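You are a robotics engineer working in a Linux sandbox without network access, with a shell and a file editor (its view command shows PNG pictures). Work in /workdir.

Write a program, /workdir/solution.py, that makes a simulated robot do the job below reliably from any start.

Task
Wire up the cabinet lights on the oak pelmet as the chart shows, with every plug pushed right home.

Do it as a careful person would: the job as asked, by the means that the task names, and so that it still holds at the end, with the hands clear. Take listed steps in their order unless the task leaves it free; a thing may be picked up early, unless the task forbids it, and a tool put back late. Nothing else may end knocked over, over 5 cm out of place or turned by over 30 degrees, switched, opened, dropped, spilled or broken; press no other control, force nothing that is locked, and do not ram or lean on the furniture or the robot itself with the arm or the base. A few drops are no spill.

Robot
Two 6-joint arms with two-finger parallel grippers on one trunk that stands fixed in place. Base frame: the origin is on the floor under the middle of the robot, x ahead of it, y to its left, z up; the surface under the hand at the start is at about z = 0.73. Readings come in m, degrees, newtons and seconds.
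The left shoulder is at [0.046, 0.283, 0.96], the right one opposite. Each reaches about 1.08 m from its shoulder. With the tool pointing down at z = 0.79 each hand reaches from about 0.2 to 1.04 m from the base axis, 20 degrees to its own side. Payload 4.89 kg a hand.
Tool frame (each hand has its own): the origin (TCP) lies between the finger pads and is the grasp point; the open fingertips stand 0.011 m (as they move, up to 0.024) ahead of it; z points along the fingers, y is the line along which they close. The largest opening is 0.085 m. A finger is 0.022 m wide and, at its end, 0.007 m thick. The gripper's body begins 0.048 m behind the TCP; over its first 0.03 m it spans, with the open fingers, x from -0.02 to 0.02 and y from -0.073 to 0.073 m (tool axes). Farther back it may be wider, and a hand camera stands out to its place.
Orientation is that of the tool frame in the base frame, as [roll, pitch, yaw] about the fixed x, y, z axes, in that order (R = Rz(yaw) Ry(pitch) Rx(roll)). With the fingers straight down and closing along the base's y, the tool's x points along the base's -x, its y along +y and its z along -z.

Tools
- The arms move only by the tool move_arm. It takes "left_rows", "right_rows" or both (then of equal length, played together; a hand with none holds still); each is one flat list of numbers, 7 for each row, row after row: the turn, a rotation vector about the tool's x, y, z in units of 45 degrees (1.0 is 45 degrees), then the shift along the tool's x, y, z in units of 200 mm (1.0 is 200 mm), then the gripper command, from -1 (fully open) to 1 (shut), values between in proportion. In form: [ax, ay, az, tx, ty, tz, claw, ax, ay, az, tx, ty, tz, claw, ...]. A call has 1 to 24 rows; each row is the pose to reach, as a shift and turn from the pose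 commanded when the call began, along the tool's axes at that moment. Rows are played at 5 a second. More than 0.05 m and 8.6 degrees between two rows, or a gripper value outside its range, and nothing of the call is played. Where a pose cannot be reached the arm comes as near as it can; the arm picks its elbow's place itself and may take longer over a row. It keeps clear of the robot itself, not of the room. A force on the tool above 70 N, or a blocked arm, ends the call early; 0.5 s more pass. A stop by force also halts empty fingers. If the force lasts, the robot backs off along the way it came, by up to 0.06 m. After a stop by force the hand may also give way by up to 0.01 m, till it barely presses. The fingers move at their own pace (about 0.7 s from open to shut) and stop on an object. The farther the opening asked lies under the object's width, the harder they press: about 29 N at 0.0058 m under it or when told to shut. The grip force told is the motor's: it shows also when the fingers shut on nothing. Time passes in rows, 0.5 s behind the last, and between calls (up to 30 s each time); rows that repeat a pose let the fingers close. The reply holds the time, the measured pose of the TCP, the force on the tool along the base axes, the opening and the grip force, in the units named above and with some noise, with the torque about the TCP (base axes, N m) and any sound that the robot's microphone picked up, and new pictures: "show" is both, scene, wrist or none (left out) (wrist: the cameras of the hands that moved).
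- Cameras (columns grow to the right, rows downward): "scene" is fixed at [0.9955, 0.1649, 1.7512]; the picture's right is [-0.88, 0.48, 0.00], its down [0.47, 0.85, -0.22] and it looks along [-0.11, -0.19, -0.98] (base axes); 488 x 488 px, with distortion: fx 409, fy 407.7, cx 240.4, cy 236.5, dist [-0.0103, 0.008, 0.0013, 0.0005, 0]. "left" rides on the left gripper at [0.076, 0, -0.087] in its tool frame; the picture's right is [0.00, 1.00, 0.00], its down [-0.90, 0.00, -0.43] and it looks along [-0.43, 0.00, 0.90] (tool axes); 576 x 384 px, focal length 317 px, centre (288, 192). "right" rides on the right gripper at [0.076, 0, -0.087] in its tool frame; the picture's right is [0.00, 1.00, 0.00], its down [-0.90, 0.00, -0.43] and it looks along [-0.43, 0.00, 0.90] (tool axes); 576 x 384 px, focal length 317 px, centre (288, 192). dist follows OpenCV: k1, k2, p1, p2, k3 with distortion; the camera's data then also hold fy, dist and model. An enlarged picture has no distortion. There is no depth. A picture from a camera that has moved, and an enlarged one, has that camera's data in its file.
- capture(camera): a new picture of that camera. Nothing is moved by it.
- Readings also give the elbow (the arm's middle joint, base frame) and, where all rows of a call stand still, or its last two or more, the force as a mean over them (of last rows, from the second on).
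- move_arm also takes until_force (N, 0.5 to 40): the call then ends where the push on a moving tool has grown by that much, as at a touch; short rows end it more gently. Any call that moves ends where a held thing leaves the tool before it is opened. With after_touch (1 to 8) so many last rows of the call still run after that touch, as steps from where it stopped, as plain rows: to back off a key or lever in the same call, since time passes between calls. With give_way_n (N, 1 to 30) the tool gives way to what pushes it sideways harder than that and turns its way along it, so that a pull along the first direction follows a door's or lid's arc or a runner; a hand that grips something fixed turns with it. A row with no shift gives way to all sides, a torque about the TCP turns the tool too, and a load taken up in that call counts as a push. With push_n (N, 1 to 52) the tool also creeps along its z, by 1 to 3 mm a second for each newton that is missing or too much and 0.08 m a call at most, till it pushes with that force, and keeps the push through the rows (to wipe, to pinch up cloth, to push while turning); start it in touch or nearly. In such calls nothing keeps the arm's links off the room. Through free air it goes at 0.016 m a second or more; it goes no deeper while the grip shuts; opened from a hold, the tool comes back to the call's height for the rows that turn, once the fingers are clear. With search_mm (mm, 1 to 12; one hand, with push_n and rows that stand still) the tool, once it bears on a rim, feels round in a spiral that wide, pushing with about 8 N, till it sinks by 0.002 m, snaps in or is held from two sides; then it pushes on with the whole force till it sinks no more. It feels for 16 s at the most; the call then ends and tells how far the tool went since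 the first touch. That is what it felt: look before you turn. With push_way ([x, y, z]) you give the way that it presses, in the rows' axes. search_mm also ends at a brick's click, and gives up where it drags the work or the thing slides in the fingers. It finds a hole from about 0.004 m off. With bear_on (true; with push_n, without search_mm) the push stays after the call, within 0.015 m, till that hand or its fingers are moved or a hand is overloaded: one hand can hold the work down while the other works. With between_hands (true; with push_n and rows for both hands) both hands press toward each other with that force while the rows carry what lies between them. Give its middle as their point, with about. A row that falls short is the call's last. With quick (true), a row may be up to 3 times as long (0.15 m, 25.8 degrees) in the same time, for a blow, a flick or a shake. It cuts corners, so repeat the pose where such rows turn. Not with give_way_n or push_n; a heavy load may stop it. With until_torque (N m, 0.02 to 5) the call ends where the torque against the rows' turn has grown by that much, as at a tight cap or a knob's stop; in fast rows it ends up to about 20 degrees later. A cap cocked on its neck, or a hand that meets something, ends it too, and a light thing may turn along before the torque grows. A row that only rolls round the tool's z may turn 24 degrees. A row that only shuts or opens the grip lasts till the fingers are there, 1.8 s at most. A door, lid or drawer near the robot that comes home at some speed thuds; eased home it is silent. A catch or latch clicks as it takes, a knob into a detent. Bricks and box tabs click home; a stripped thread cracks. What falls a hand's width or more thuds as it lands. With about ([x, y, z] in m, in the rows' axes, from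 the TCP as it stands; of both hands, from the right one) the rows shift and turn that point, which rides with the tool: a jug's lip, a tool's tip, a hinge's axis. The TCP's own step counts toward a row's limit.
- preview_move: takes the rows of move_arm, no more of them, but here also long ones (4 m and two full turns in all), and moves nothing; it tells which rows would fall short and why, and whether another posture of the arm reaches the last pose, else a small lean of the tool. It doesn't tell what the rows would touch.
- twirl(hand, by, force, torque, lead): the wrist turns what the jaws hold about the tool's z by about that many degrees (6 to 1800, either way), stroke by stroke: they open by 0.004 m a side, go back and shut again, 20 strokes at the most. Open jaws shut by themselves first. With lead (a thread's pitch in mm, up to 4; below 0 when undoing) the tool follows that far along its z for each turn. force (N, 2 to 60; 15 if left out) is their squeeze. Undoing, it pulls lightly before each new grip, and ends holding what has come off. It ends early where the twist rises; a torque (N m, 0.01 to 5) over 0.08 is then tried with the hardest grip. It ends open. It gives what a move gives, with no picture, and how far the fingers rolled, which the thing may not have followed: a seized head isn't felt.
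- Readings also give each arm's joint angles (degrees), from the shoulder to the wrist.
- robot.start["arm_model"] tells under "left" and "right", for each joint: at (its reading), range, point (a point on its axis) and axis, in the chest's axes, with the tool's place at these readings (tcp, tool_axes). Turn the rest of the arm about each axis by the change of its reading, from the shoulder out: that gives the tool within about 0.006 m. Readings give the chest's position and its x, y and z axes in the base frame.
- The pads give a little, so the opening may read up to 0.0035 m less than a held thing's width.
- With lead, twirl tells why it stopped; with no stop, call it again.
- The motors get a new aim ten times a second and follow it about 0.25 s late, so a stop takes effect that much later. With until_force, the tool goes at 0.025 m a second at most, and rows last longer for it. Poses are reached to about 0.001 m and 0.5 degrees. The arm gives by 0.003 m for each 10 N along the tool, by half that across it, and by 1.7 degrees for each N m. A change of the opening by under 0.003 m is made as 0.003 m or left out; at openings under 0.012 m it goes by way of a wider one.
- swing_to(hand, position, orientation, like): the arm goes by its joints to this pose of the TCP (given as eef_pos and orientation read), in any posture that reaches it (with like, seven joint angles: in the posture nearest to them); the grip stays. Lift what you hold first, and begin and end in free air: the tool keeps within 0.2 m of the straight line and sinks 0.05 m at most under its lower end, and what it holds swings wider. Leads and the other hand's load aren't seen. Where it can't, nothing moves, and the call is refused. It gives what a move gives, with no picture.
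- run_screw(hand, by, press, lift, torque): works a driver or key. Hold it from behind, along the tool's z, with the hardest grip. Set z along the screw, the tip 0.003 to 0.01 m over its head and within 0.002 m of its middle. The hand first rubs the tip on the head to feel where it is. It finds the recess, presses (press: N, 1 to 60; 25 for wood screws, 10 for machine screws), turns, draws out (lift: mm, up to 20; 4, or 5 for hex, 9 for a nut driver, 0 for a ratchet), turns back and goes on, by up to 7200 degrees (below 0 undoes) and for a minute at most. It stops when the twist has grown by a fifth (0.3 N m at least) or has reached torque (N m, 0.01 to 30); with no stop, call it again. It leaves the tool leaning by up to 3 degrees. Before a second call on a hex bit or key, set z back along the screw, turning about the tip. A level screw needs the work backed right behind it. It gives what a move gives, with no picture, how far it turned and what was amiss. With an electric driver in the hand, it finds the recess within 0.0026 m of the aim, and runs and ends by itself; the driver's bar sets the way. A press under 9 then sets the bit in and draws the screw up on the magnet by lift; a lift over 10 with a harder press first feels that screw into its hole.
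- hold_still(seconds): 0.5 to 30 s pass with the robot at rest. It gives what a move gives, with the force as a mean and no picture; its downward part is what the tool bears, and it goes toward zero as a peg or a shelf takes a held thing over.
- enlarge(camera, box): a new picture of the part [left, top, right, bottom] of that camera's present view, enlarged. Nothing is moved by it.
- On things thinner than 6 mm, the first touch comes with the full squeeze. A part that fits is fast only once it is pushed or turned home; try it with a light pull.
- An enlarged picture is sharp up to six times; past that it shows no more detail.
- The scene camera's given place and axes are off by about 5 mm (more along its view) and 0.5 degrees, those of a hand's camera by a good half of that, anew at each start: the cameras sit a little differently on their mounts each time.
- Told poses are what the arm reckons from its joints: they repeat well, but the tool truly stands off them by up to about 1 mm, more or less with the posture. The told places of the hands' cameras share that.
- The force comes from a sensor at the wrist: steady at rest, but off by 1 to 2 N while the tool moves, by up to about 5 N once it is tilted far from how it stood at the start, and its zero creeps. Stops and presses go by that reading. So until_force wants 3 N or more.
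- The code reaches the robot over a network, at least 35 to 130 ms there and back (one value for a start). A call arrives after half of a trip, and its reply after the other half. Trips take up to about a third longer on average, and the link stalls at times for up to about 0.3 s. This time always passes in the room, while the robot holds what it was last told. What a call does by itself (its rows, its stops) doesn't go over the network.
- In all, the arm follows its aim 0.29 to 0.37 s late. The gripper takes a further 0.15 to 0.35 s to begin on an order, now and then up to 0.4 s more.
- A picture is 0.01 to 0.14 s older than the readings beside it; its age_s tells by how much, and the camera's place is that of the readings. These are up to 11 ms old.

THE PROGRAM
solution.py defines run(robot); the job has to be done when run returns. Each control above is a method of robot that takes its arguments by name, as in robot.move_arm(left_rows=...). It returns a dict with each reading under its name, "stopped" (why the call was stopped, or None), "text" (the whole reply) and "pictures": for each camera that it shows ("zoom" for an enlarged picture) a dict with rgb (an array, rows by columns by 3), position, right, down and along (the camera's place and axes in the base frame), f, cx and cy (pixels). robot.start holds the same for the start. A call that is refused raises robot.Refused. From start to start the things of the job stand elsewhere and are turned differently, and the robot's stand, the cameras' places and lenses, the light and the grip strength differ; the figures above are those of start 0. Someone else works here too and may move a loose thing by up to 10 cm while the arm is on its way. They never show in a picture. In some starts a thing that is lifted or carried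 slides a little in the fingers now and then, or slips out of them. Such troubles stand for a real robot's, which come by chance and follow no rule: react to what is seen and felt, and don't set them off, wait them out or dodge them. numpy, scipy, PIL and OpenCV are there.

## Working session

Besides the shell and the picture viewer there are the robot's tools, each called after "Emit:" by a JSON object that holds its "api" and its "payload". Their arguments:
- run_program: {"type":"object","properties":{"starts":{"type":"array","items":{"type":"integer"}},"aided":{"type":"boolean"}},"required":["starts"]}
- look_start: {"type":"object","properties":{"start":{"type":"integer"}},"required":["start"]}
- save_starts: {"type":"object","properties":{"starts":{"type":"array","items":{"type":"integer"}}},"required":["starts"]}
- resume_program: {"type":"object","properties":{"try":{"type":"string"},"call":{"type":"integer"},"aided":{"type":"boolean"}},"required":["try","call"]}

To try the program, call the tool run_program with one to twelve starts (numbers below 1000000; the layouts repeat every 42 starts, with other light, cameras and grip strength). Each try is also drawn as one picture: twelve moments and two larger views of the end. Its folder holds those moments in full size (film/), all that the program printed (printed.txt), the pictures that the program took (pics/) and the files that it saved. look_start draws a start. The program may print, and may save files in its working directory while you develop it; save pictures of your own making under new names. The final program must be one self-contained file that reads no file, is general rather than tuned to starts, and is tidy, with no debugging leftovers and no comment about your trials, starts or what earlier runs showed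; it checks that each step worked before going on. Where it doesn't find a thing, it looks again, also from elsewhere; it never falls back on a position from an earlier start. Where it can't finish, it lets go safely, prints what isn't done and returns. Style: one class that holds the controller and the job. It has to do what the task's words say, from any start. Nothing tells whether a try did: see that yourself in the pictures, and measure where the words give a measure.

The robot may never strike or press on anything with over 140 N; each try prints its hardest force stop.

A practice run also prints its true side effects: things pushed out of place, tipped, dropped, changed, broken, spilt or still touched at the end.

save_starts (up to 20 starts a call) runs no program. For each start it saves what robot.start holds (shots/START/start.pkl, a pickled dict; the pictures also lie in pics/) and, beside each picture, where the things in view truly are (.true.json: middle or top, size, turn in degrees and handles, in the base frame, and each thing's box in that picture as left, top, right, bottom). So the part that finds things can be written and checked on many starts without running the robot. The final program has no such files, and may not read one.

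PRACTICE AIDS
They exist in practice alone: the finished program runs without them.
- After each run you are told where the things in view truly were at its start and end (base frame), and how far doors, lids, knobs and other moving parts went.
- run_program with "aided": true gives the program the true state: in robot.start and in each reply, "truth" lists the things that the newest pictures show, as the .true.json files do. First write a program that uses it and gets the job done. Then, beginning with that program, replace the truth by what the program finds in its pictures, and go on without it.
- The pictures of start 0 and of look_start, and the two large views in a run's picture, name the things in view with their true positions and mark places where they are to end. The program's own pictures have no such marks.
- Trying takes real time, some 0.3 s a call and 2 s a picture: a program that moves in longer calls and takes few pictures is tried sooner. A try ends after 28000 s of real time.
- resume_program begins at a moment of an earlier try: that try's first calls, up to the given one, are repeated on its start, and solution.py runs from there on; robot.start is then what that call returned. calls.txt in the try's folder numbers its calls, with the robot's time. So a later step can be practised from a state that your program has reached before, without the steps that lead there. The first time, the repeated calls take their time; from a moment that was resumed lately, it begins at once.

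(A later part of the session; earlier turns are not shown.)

View /workdir/v/a.png

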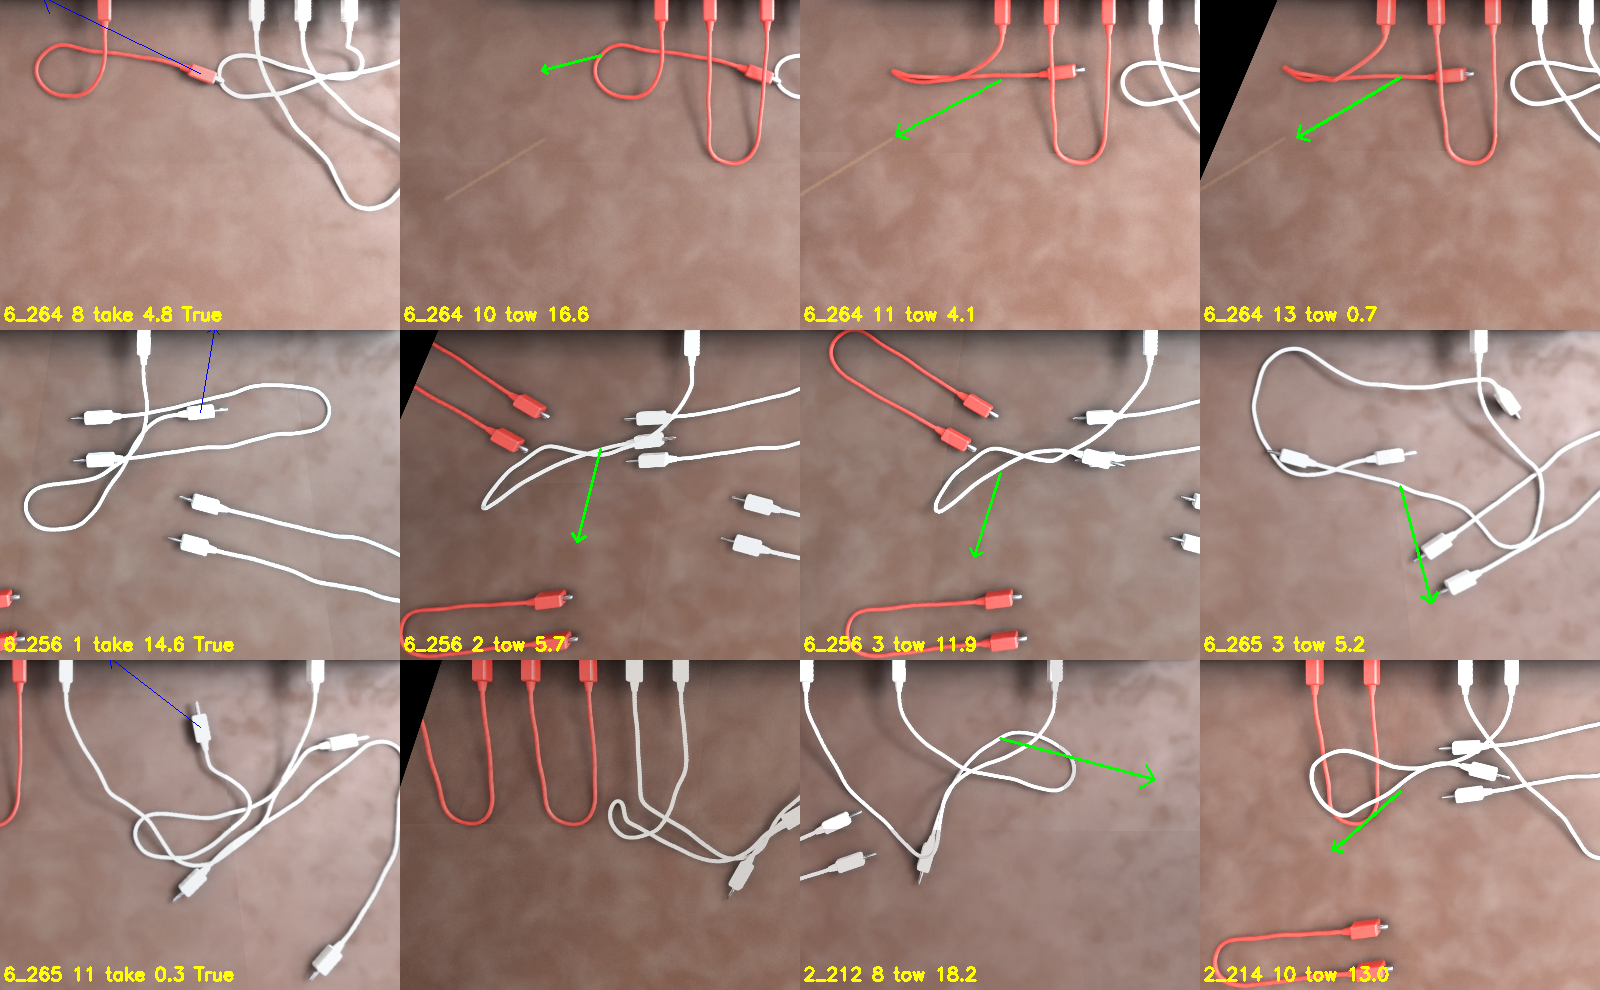

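```bash
cd /workdir && wc -l src/*.py && cat src/00_head.py src/05_shapes.py src/10_motion.py
```

```text
  152 src/00_head.py
  145 src/05_shapes.py
  227 src/10_motion.py
  191 src/20_pelmet.py
  209 src/30_leads.py
  390 src/40_handling.py
  161 src/50_job.py
 1475 total
"""Wire up the cabinet lights: read the chart, then plug in each lead, one end after the other."""
import functools
import itertools
from types import SimpleNamespace as Record

import cv2
import numpy as np
from scipy import ndimage
from scipy.optimize import least_squares
from scipy.spatial.transform import Rotation

HANDS = ("left", "right")
UP = np.array([0.0, 0.0, 1.0])
TABLE = 0.73  # about; measured once the sockets are found

# The hand (m).
FULL_OPENING = 0.085
FINGERTIP = 0.024  # ahead of the TCP when nearly shut
PAD = 0.011  # half a finger's width
CAMERA_PLACE = np.array([0.076, 0.0, -0.087])
CAMERA_AXES = np.array([[0.0, -0.903, -0.43], [1.0, 0.0, 0.0], [0.0, -0.43, 0.903]])
CAMERA_SIZE = np.array([576, 384])
CAMERA_FOCUS = 317
CLEAR_SIGHT = np.array([-0.24, 0.0, 0.97])  # the middle of what the camera sees past the fingers
ARM_CLEARANCE = 0.078  # from a link's axis to the chart
ELBOW_CLEARANCE = 0.103
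HAND_CLEARANCE = 0.19  # from one hand to the other
ARM_GIVE = 0.0003  # for each newton
WRIST_GIVE = np.radians(1.7)  # for each newton metre
FIRM_PUSH, HARD_PUSH = 26, 38  # newtons

# The workplace (m, along the pelmet from the middle of its sockets, and out from its face).
WORK_ALONG = (-0.48, 0.45)
WORK_OUT = (0.003, 0.41)
ARM_ALONG = 0.57  # a wall stands past the last lamp

# The parts (m).
SOCKETS = 10
SOCKET_HEIGHT = 0.030
RING_RADIUS = 0.0097
UNIT_HEIGHT = 0.060
LAMP_RADIUS = 0.023
LAMP_SETBACK = 0.034
CHART_HEIGHT = 0.305
BODY = np.array([0.013, 0.006, 0.006])  # half sizes of a plug's body; x runs toward the pin
BODY_ROUNDING = 0.0015
BLOOM = 0.00022  # a bright plug looks this much wider on each side
BOOT_LENGTH = 0.010
PIN_LENGTH = {"red": 0.010, "white": 0.014}
PIN_RADIUS = {"red": 0.0025, "white": 0.0016}
CORD_LENGTH = {"red": 0.29, "white": 0.44}
CORD_RADIUS = 0.0018
LOOP_REACH = 0.28  # how high a lead that is plugged in at both ends can be lifted

PIXEL = 0.0005  # of rectified pictures (m)
STRIDE = 0.003  # between the points of a traced cord (m)
CERTAIN = 20  # the margin in cost by which a pairing of plugs has to beat the next best
DETOUR = 8  # the cost of first bringing a plug into the open, against plugging it in from where it lies
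TROUBLES = (RuntimeError, ValueError, IndexError, cv2.error)  # a step that failed, or a picture that makes no sense


def unit(v):
    return v / np.linalg.norm(v, axis=-1, keepdims=True)


def turn(vector):
    """The rotation matrix of a rotation vector."""
    return Rotation.from_rotvec(vector).as_matrix()


def swing(a, b):
    """The shortest rotation vector that takes direction a to direction b."""
    axis = np.cross(a, b)
    return axis * np.arctan2(np.linalg.norm(axis), a @ b) / (np.linalg.norm(axis) + 1e-12)


def heading(v):
    return np.arctan2(v[1], v[0])


def wrap(angle):
    return (angle + np.pi) % (2 * np.pi) - np.pi


def downward(yaw, pitch=0.0, roll=0.0):
    """Tool axes with the fingers down and x at this heading, then leant about its y and x."""
    return turn(yaw * UP) @ np.diag([1.0, -1.0, -1.0]) @ turn([roll, 0, 0]) @ turn([0, pitch, 0])


def project(view, points):
    local = (points - view.position) @ view.axes
    return local[..., :2] / np.maximum(local[..., 2:], 1e-3) * view.f + view.centre


def rays(view, pixels):
    flat = (pixels - view.centre) / view.f
    return unit(np.concatenate([flat, np.ones_like(flat[..., :1])], -1) @ view.axes.T)


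def seen_at(view, points, height):
    """Where the lines of sight through these points meet a level plane."""
    sight = points - view.position
    return view.position + sight * (height - view.position[2]) / sight[..., 2:]


def remounted(view, mount):
    """The view with its camera turned by mount[:3] and shifted by mount[3:]."""
    return Record(**{**vars(view), "position": view.position + view.axes @ mount[3:],
                     "axes": view.axes @ turn(mount[:3])})


def sample(image, pixels):
    return cv2.remap(image, pixels.astype(np.float32), None, cv2.INTER_LINEAR)


def sheet(origin, across, columns, along, rows, step=PIXEL):
    """A grid of points on a plane, to rectify a picture on."""
    a, b = np.meshgrid(np.arange(*columns, step), np.arange(*rows, step))
    return origin + a[..., None] * across + b[..., None] * along


def peaks(image, template, least):
    """Row, column and score of the places that look like the template, best first."""
    score = cv2.matchTemplate(image, template, cv2.TM_CCOEFF_NORMED)
    half = len(template) // 2
    found = np.argwhere((score > least) & (score == ndimage.maximum_filter(score, 2 * half)))
    return sorted(((i + half, j + half, score[i, j]) for i, j in found), key=lambda p: -p[2])


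def depth_inside(mask):
    """How far each pixel of a rectified mask lies from the mask's edge."""
    return cv2.distanceTransform(np.pad(mask, 1).astype(np.uint8), cv2.DIST_L2, 5)[1:-1, 1:-1] * PIXEL


def morph(mask, operation, size):
    disc = cv2.getStructuringElement(cv2.MORPH_ELLIPSE, (size, size))
    return cv2.morphologyEx(mask.astype(np.uint8), operation, disc) > 0


def is_blue(rgb):
    return rgb[..., 2] > 1.25 * rgb[..., 0].astype(np.float32) + 10


def whiteness(rgb):
    return rgb[..., 1:].astype(np.float32).mean(-1)


def redness(rgb):
    r, g, b = np.moveaxis(rgb.astype(np.float32), -1, 0)
    return 255 * (r - g - np.maximum(g - b, 0)) / (r + g + 20)


def box_corners(xs, ys, zs):
    return np.array(list(itertools.product(xs, ys, zs)))


def finger_boxes(opening):
    """The corners of two boxes round the fingers, in the tool's frame."""
    tip = np.interp(opening, [0.03, FULL_OPENING], [FINGERTIP, 0.013])
    return [box_corners((-PAD, PAD), side * (opening / 2 + np.array([-0.001, 0.02])), (-0.02, tip)) for side in (-1, 1)]


@functools.cache
def plug_parts(colour):
    """Points whose convex hulls are a plug's body, boot and pin, and the start of its cord."""
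    angle = np.linspace(0, 2 * np.pi, 24, endpoint=False)

    def lathe(*profile):
        return np.vstack([np.c_[np.full(24, x), r * np.cos(angle), r * np.sin(angle)] for x, r in profile])

    ball = BODY_ROUNDING * lathe(*zip(np.cos(angle[:13]), np.sin(angle[:13])))
    corners = box_corners(*np.outer(BODY - BODY_ROUNDING, [-1, 1]))
    tail, tip, radius = -BODY[0] - BOOT_LENGTH, BODY[0] + PIN_LENGTH[colour], PIN_RADIUS[colour]
    return {"body": np.vstack([corner + ball[(ball * corner > -1e-12).all(1)] for corner in corners]),
            "boot": lathe((-BODY[0], 0.004), (tail, 0.0023)),
            "pin": lathe((BODY[0], radius), (tip - 0.002, radius), (tip, radius - 0.0008)),
            "cord": lathe((tail, 0.0023), (tail - 0.004, 0.0023))}


def placed(points, pose):
    return pose[0] + points @ pose[1].T


def compose(outer, inner):
    return placed(inner[0], outer), outer[1] @ inner[1]


def inverse(pose):
    return -pose[0] @ pose[1], pose[1].T


def squared(hold):
    """A plug's pose in the tool's frame once the pads have centred it and lie flat on its sides."""
    pin = unit(hold[1][:, 0] * [1, 0, 1])
    side = np.array([0, -np.sign(pin[0]), 0])
    return hold[0] * [1, 0, 1], np.transpose([pin, side, np.cross(pin, side)])


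def hull(pixels):
    return cv2.convexHull(pixels.astype(np.float32), returnPoints=False).ravel()


def outside_by(pixels, cloud):
    """How far these pixels lie outside the convex hull of a cloud of pixels."""
    corners = cloud[hull(cloud)]
    normals = unit((np.roll(corners, -1, 0) - corners) @ [[0, -1], [1, 0]] + 1e-12)
    return (pixels @ normals.T - (corners * normals).sum(1)).max(1)


def outline(view, points, pose, spacing=0.0005):
    """Evenly spaced points of a convex part that lie on its outline, and the outward normals there."""
    pixels = project(view, placed(points, pose))
    order = hull(pixels)
    order = np.r_[order, order[0]]
    run = np.r_[0, np.cumsum(np.linalg.norm(np.diff(pixels[order], axis=0), axis=1))]
    at = np.arange(0, run[-1], spacing * view.f / np.linalg.norm(pose[0] - view.position))
    rim = np.transpose([np.interp(at, run, column) for column in points[order].T])
    sides = np.diff(pixels[order], axis=0)[np.searchsorted(run, at, "right") - 1]
    return rim, unit(sides @ [[0, -1], [1, 0]])


def plug_edges(view, colour, pose, reach):
    """For points on the plug's outline: the nearest strong edge in the picture, and its weight."""
    parts = plug_parts(colour)
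    scale = view.f / np.linalg.norm(pose[0] - view.position)
    offsets = np.linspace(-1.5 * reach, 1.5 * reach, 61)
    step = offsets[1] - offsets[0]
    found = []
    for name in ("body", "boot"):
        rim, normals = outline(view, parts[name], pose)
        pixels = project(view, placed(rim, pose))
        keep = ((pixels > 4) & (pixels < np.array(view.rgb.shape[1::-1]) - 5)).all(1)
        for other in set(parts) - {name}:
            keep &= outside_by(pixels, project(view, placed(parts[other], pose))) > 0.0007 * scale
        behind = placed(rim, compose(inverse(view.tool), pose))[:, 0] < PAD + 0.001
        for finger in finger_boxes(view.opening):
            keep &= ~behind | (outside_by(pixels, project(view, placed(finger, view.tool))) > 0.0003 * scale)
        if not keep.any():
            continue
        rim, normals, pixels = rim[keep], normals[keep], pixels[keep] + normals[keep] * BLOOM * scale
        rgb = sample(view.rgb.astype(np.float32), pixels[:, None] + normals[:, None] * offsets[:, None] * scale)
        tone = rgb[..., 0] - rgb[..., 1] if colour == "red" else whiteness(rgb)
        slope = -ndimage.gaussian_filter1d(tone, max(0.00012, 0.7 / scale) / step, order=1)
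        summit = slope * (slope == ndimage.maximum_filter1d(slope, 5))
        best = (summit * np.exp(-0.5 * (offsets / reach) ** 2)).argmax(1)
        weight = np.clip(slope[np.arange(len(best)), best] / step / 40000, 0, 1)
        found.append((rim, normals / scale, pixels + normals * offsets[best, None] * scale, weight))
    return [np.concatenate(column) for column in zip(*found)]


def fit_plug(views, colour, guess, freedom, reach=0.002):
    """Fit a plug's outline to pictures. freedom: how far it may shift (mm) and turn (degrees) on its
    own axes. Returns its pose, and how much of its sides or of its ends (the lesser) lies on clear edges."""
    units = np.multiply(freedom, [0.001] * 3 + [np.pi / 180] * 3)

    def pose(x):
        return compose(guess, (x[:3] * units[:3], turn(x[3:6] * units[3:])))

    def errors(x):
        return np.concatenate([((project(view, placed(rim, pose(x))) - edge) * normals).sum(1) + BLOOM * (1 + swell / 4)
                               for (view, (rim, normals, edge, _)), swell in zip(edges, x[6:])])

    x = np.zeros(6 + len(views))
    for near in (reach, 0.7 * reach, 0.001, 0.0007):
        edges = [(view, found) for view in views if (found := plug_edges(view, colour, pose(x), near))]
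        if not edges:
            return guess, 0.0
        rim, _, _, weight = map(np.concatenate, zip(*(found for _, found in edges)))
        x = least_squares(lambda x: np.r_[weight * np.arctan(errors(x) / (0.5 * near)), x], x).x
    clear = (abs(errors(x)) < 0.0005) & (weight > 0.4)
    at_end = abs(abs(rim[:, 0]) - BODY[0]) < 0.0005
    return pose(x), min(clear[part].sum() / (part.sum() + 1) for part in (at_end, ~at_end))


def crowding(cords, plug):
    """How much each of these cords is in the way of taking the plug, from 0 to 1."""
    spine = placed(np.outer([-0.012, 0, 0.012], [1, 0, 0]), plug.pose)
    gaps = np.linalg.norm((cords[..., None, :] - spine)[..., :2], axis=-1)
    return np.interp(gaps.min((-1, -2)), [0.01, 0.03, 0.08], [1, 0.12, 0])


def shyness(point, tried):
    """The cost of gripping where that has been tried before."""
    return sum(np.interp(np.linalg.norm((place - point)[:2]), [0.01, 0.04], [7, 0]) for place in tried)


def gripper_clearance(points, pose, opening):
    """The least distance from these points to the fingers, their linkage and the hand's camera."""
    x, y, z = ((points - pose[0]) @ pose[1]).T
    up = FINGERTIP - z
    thick = np.interp(up, [0.025, 0.035, 0.039, 0.09, 0.1], [PAD, 0.014, 0.02, 0.02, 0.045])
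    wide = np.interp(up, [0.004, 0.006, 0.03, 0.045, 0.056, 0.09], [0.008, 0.0135, 0.018, 0.032, 0.037, 0.058])
    fingers = np.maximum.reduce([abs(x) - thick, abs(y) - opening / 2 - wide, -up])
    camera = np.maximum.reduce([abs(x - 0.07) - 0.03, abs(y) - 0.03, 0.09 - up])
    return np.minimum(fingers, camera).min(initial=1.0)


class Wiring:
    """The controller and the job. A step that can't be done raises RuntimeError."""

    def __init__(self, robot):
        self.robot = robot
        self.state = robot.start
        self.arms = {hand: self.measure_arm(hand) for hand in HANDS}
        self.opening = dict.fromkeys(HANDS, FULL_OPENING)
        self.mount = {hand: np.zeros(6) for hand in HANDS}  # how each camera truly sits
        self.berths = {hand: np.array([0.43, 0.29 * side, TABLE + 0.4]) for hand, side in zip(HANDS, (1, -1))}
        self.parked, self.among_cords = set(), set()  # of hands
        self.table = TABLE
        self.origin = self.along = self.out = None  # the pelmet: foot of the sockets' face, its axes
        self.ridge = None  # the chart's top edge: a point and a direction
        self.sockets = {}  # as each arm reckons them, from the driver to the last lamp
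        self.colour, self.far_end = {}, {}  # of the lead that the chart shows at each socket
        self.seated = set()  # the sockets whose plug is home
        self.latched = set()  # those whose plug was heard to snap in
        self.strained = set()  # those whose cord may have been pulled since
        self.tries = [0] * SOCKETS  # how often a plug was offered to each
        self.scene = None  # the latest map of the table
        self.pairs = {colour: [] for colour in CORD_LENGTH}  # where each lead's two plugs were last
        self.taken_at, self.towed_at = [], []  # where the fingers were sent since the last plug went in
        self.snapped = False

    # ---------------------------------------------------------------- the arms

    def measure_arm(self, hand):
        model = self.state["arm_model"][hand]
        points, normal = np.array(model["point"]), unit(np.array(model["axis"][1]))

        def length(a, b):
            return np.linalg.norm(np.cross(points[b] - points[a], normal))

        tool = np.linalg.norm(points[6] - model["tcp"]) + abs((points[5] - points[6]) @ model["axis"][6])
        return Record(base=points[0] + self.state["chest position"], offsets=(points - points[0]) @ normal,
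                      upper=length(1, 3), fore=length(3, 4), tool=tool, limits=np.radians(model["range"]),
                      wrist=abs((points[6] - points[5]) @ model["axis"][5]))

    def posture(self, hand, position, axes):
        """The arm's links and angles at a pose of the tool; None if that is too far away."""
        arm = self.arms[hand]
        centre = position - arm.tool * axes[:, 2] - arm.base
        pan = heading(centre) - np.arcsin(arm.offsets[5] / max(np.hypot(*centre[:2]), 0.2))
        ahead, normal, _ = turn(pan * UP).T
        link = unit(np.cross(axes[:, 2], normal))
        wrist = centre - arm.wrist * link
        r, h = wrist @ ahead, wrist[2]
        cosine = (r * r + h * h - arm.upper ** 2 - arm.fore ** 2) / (2 * arm.upper * arm.fore)
        if abs(cosine) > 1:
            return None
        bend = np.arccos(cosine)
        rise = np.arctan2(h, r) + np.arctan2(arm.fore * np.sin(bend), arm.upper + arm.fore * cosine)
        elbow = arm.upper * (np.cos(rise) * ahead + np.sin(rise) * UP)
        links = np.array([np.linspace(0, elbow, 30) + arm.offsets[1] * normal,
                          np.linspace(elbow, r * ahead + h * UP, 30)]) + arm.base
        return Record(pan=pan, bend=bend, links=links, twist=np.arctan2(-link @ axes[:, 1], -link @ axes[:, 0]))

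    def reachable(self, hand, position, axes, spare=1.0):
        """Whether the arm gets there with some range to spare, clear of the other hand, the chart and the wall."""
        posture = self.posture(hand, position, axes)
        if posture is None or posture.bend < np.radians(10 + 8 * spare):
            return False
        if abs(posture.twist) > self.arms[hand].limits[6, 1] - np.radians(1 + 3 * spare):
            return False
        apart = placed(np.outer([0, 1], CAMERA_PLACE), (position, axes)) - self.berths[HANDS[hand == "left"]]
        margins = [np.hypot(*apart.T[:2]).min() - HAND_CLEARANCE]
        if self.origin is not None:
            margins.append(ARM_ALONG - self.whereabouts(posture.links)[0].max())
        if self.ridge is not None:
            gaps = np.linalg.norm(np.cross(posture.links - self.ridge[0], self.ridge[1]), axis=2)
            margins += [gaps.min() - ARM_CLEARANCE, min(gaps[0, -1], gaps[1, 0]) - ELBOW_CLEARANCE]
        return min(margins) > 0.008 * (spare - 1)

    def pose(self, hand):
        axes = Rotation.from_euler("xyz", self.state[hand + "_orientation"], degrees=True).as_matrix()
        return np.array(self.state[hand + "_eef_pos"]), axes

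    def force(self, hand):
        return np.array(self.state[hand + "_force"])

    def play(self, hand, poses, **options):
        """Run through these poses, one a row. Returns why the arm stopped early, or None."""
        self.parked.discard(hand)
        position, axes = self.pose(hand)
        claw = 1 - 2 * self.opening[hand] / FULL_OPENING
        for first in range(0, len(poses), 24):
            batch = poses[first:first + 24]
            rows = [[*Rotation.from_matrix(axes.T @ a).as_rotvec(degrees=True) / 45,
                     *axes.T @ (p - position) / 0.2, claw] for p, a in batch]
            try:
                self.state = self.robot.move_arm(**{hand + "_rows": np.ravel(rows).tolist()}, **options)
            except self.robot.Refused as refusal:
                raise RuntimeError(refusal) from refusal
            self.snapped |= "snap" in str(self.state.get("heard"))
            if self.state["stopped"]:
                break
            position, axes = batch[-1]
        return self.state["stopped"]

    def yaw(self, hand, position, axes):
        """The tool's heading, counted within the range that the wrist can turn through."""
        posture = self.posture(hand, position, axes)
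        near = np.pi + (posture.pan + posture.twist if posture else 0)
        return near + wrap(heading(turn(swing(axes[:, 2], -UP)) @ axes[:, 0]) - near)

    def line(self, hand, start, end, step):
        """Poses from start to end, turning the way that the wrist's range allows."""
        a, b = (np.r_[pose[0], swing(-UP, pose[1][:, 2]), self.yaw(hand, *pose)] for pose in (start, end))
        count = int(max(np.linalg.norm((b - a)[:3]) / step, np.linalg.norm((b - a)[3:]) / np.radians(7.5))) + 1
        return [(x[:3], turn(x[3:6]) @ downward(x[6])) for x in np.linspace(a, b, count + 1)[1:]]

    def move(self, hand, *goals, step=0.045, rest=1, **options):
        """Go through the goals in straight lines. Only a stop that was asked for is returned."""
        stations = [self.pose(hand), *goals]
        poses = [pose for a, b in zip(stations, goals) for pose in self.line(hand, a, b, step)]
        clear = [self.reachable(hand, *pose, spare=0) for pose in poses]
        if not all(clear[np.argmax(clear):]):
            raise RuntimeError(f"the {hand} arm has no clear way")
        stopped = self.play(hand, poses + poses[-1:] * rest, **options)
        if stopped and not options:
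            raise RuntimeError(stopped)
        return stopped

    def shift(self, hand, by, **options):
        position, axes = self.pose(hand)
        return self.move(hand, (position + by, axes), **options)

    def travel(self, hand, position, axes, step=0.04, **options):
        """Bring a hand to a pose, bending the way inward where the straight line is out of reach."""
        way = []
        for place, attitude in self.line(hand, self.pose(hand), (position, axes), step):
            places = np.linspace(place, [0.55, 0.3 * self.arms[hand].base[1], place[2]], 60)
            way.append((next((p for p in places if self.reachable(hand, p, attitude, spare=0.5)), place), attitude))
        return self.move(hand, *way, step=1.1 * step, **options)

    def set_fingers(self, hand, opening):
        self.opening[hand] = opening
        self.play(hand, [self.pose(hand)] * 2)
        return self.state[hand + "_opening"]

    def withdraw(self, hand):
        """Raise a hand that was among the cords slowly. A cord that hangs on a finger is turned off it."""
        if hand not in self.among_cords:
            return
        position, axes = self.pose(hand)
        along, out = self.whereabouts(position)
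        slack = self.spot(along, out - np.clip(out - 0.08, 0, 0.06), 0.11)
        for force, twist in ((5, -1.4), (6, 1.4), (8, -2.2), (12, 2.2), (20, 0)):
            place, attitude = self.pose(hand)
            if not self.travel(hand, np.r_[place[:2], self.table + LOOP_REACH], attitude, rest=0, until_force=force):
                self.among_cords.remove(hand)
                return
            self.strained |= self.seated
            self.travel(hand, slack, attitude, rest=0, until_force=12)
            self.opening[hand] = FULL_OPENING
            turned = [turn(angle * UP) @ axes for angle in np.linspace(twist, 0, 5)]
            self.travel(hand, slack, next((a for a in turned if self.reachable(hand, slack, a)), axes), until_force=12)
        raise RuntimeError("a cord hangs on the fingers")

    def park(self, hand):
        if hand not in self.parked:
            self.withdraw(hand)
            self.travel(hand, self.berths[hand], downward(np.pi), rest=0)
            self.parked.add(hand)

    def use(self, hand):
        """Make room for this hand."""
        self.park(HANDS[hand == "left"])

    # ---------------------------------------------------------------- the cameras

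    def picture(self, hand, box=None):
        reply = self.robot.enlarge(camera=hand, box=box) if box else self.robot.capture(camera=hand)
        shot = next(iter(reply["pictures"].values()))
        axes = Rotation.from_matrix(np.transpose([shot["right"], shot["down"], shot["along"]])).as_matrix()
        view = Record(rgb=np.asarray(shot["rgb"], np.uint8), position=np.array(shot["position"]), axes=axes,
                      f=shot["f"], centre=np.array([shot["cx"], shot["cy"]]) - 0.5,
                      tool=self.pose(hand), opening=self.state[hand + "_opening"])
        return remounted(view, self.mount[hand])

    def mosaic(self, hand, zoom, rows, top=0):
        """A band across the hand camera's view, put together from enlarged pictures."""
        whole = self.picture(hand).rgb
        height, width = whole.shape[0] // zoom, whole.shape[1] // zoom
        tiles = []
        for y, x in itertools.product(range(top, top + rows * height, height), range(0, zoom * width, width)):
            tile = self.picture(hand, [x, y, x + width, y + height])
            small = cv2.resize(tile.rgb, (width, height), interpolation=cv2.INTER_AREA)
            gain = np.median((whole[y:y + height, x:x + width] + 1.0) / (small + 1.0), (0, 1))
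            tile.rgb = np.clip(tile.rgb * gain, 0, 255).astype(np.uint8)  # each has its own exposure
            tiles.append(tile)
        rgb = np.vstack([np.hstack([tile.rgb for tile in tiles[i:i + zoom]]) for i in range(0, len(tiles), zoom)])
        return Record(**{**vars(tiles[0]), "rgb": rgb})

    def close_up(self, hand, point, zoom):
        """An enlarged picture round this point."""
        x, y, z = (placed(point, inverse(self.pose(hand))) - CAMERA_PLACE) @ CAMERA_AXES
        size = CAMERA_SIZE // zoom
        corner = np.clip(CAMERA_FOCUS * np.array([x, y]) / z + (CAMERA_SIZE - size) / 2, 0, CAMERA_SIZE - size)
        return self.picture(hand, np.r_[corner, corner + size].astype(int).tolist())

    @staticmethod
    def vantage(eye, target, yaw=np.pi):
        """The tool's pose that puts its camera at eye, with target in clear sight."""
        axes = downward(yaw)
        axes = turn(swing(axes @ CLEAR_SIGHT, unit(target - eye))) @ axes
        return eye - axes @ CAMERA_PLACE, axes

    def look_from(self, hand, poses):
        """Go to the first of these poses that the arm reaches; False if there is none."""
        for pose in poses:
            if self.reachable(hand, *pose, spare=1.5):
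                self.use(hand)
                self.opening[hand] = FULL_OPENING
                self.travel(hand, *pose, rest=2)
                return True
        return False

    def spot(self, along, out, up=0.0):
        """A point given along the pelmet, out from its face and up from the table."""
        return self.origin + along * self.along + out * self.out + up * UP

    def whereabouts(self, points):
        """How far points lie along the pelmet, and out from its face."""
        return (points - self.origin) @ self.along, (points - self.origin) @ self.out
```

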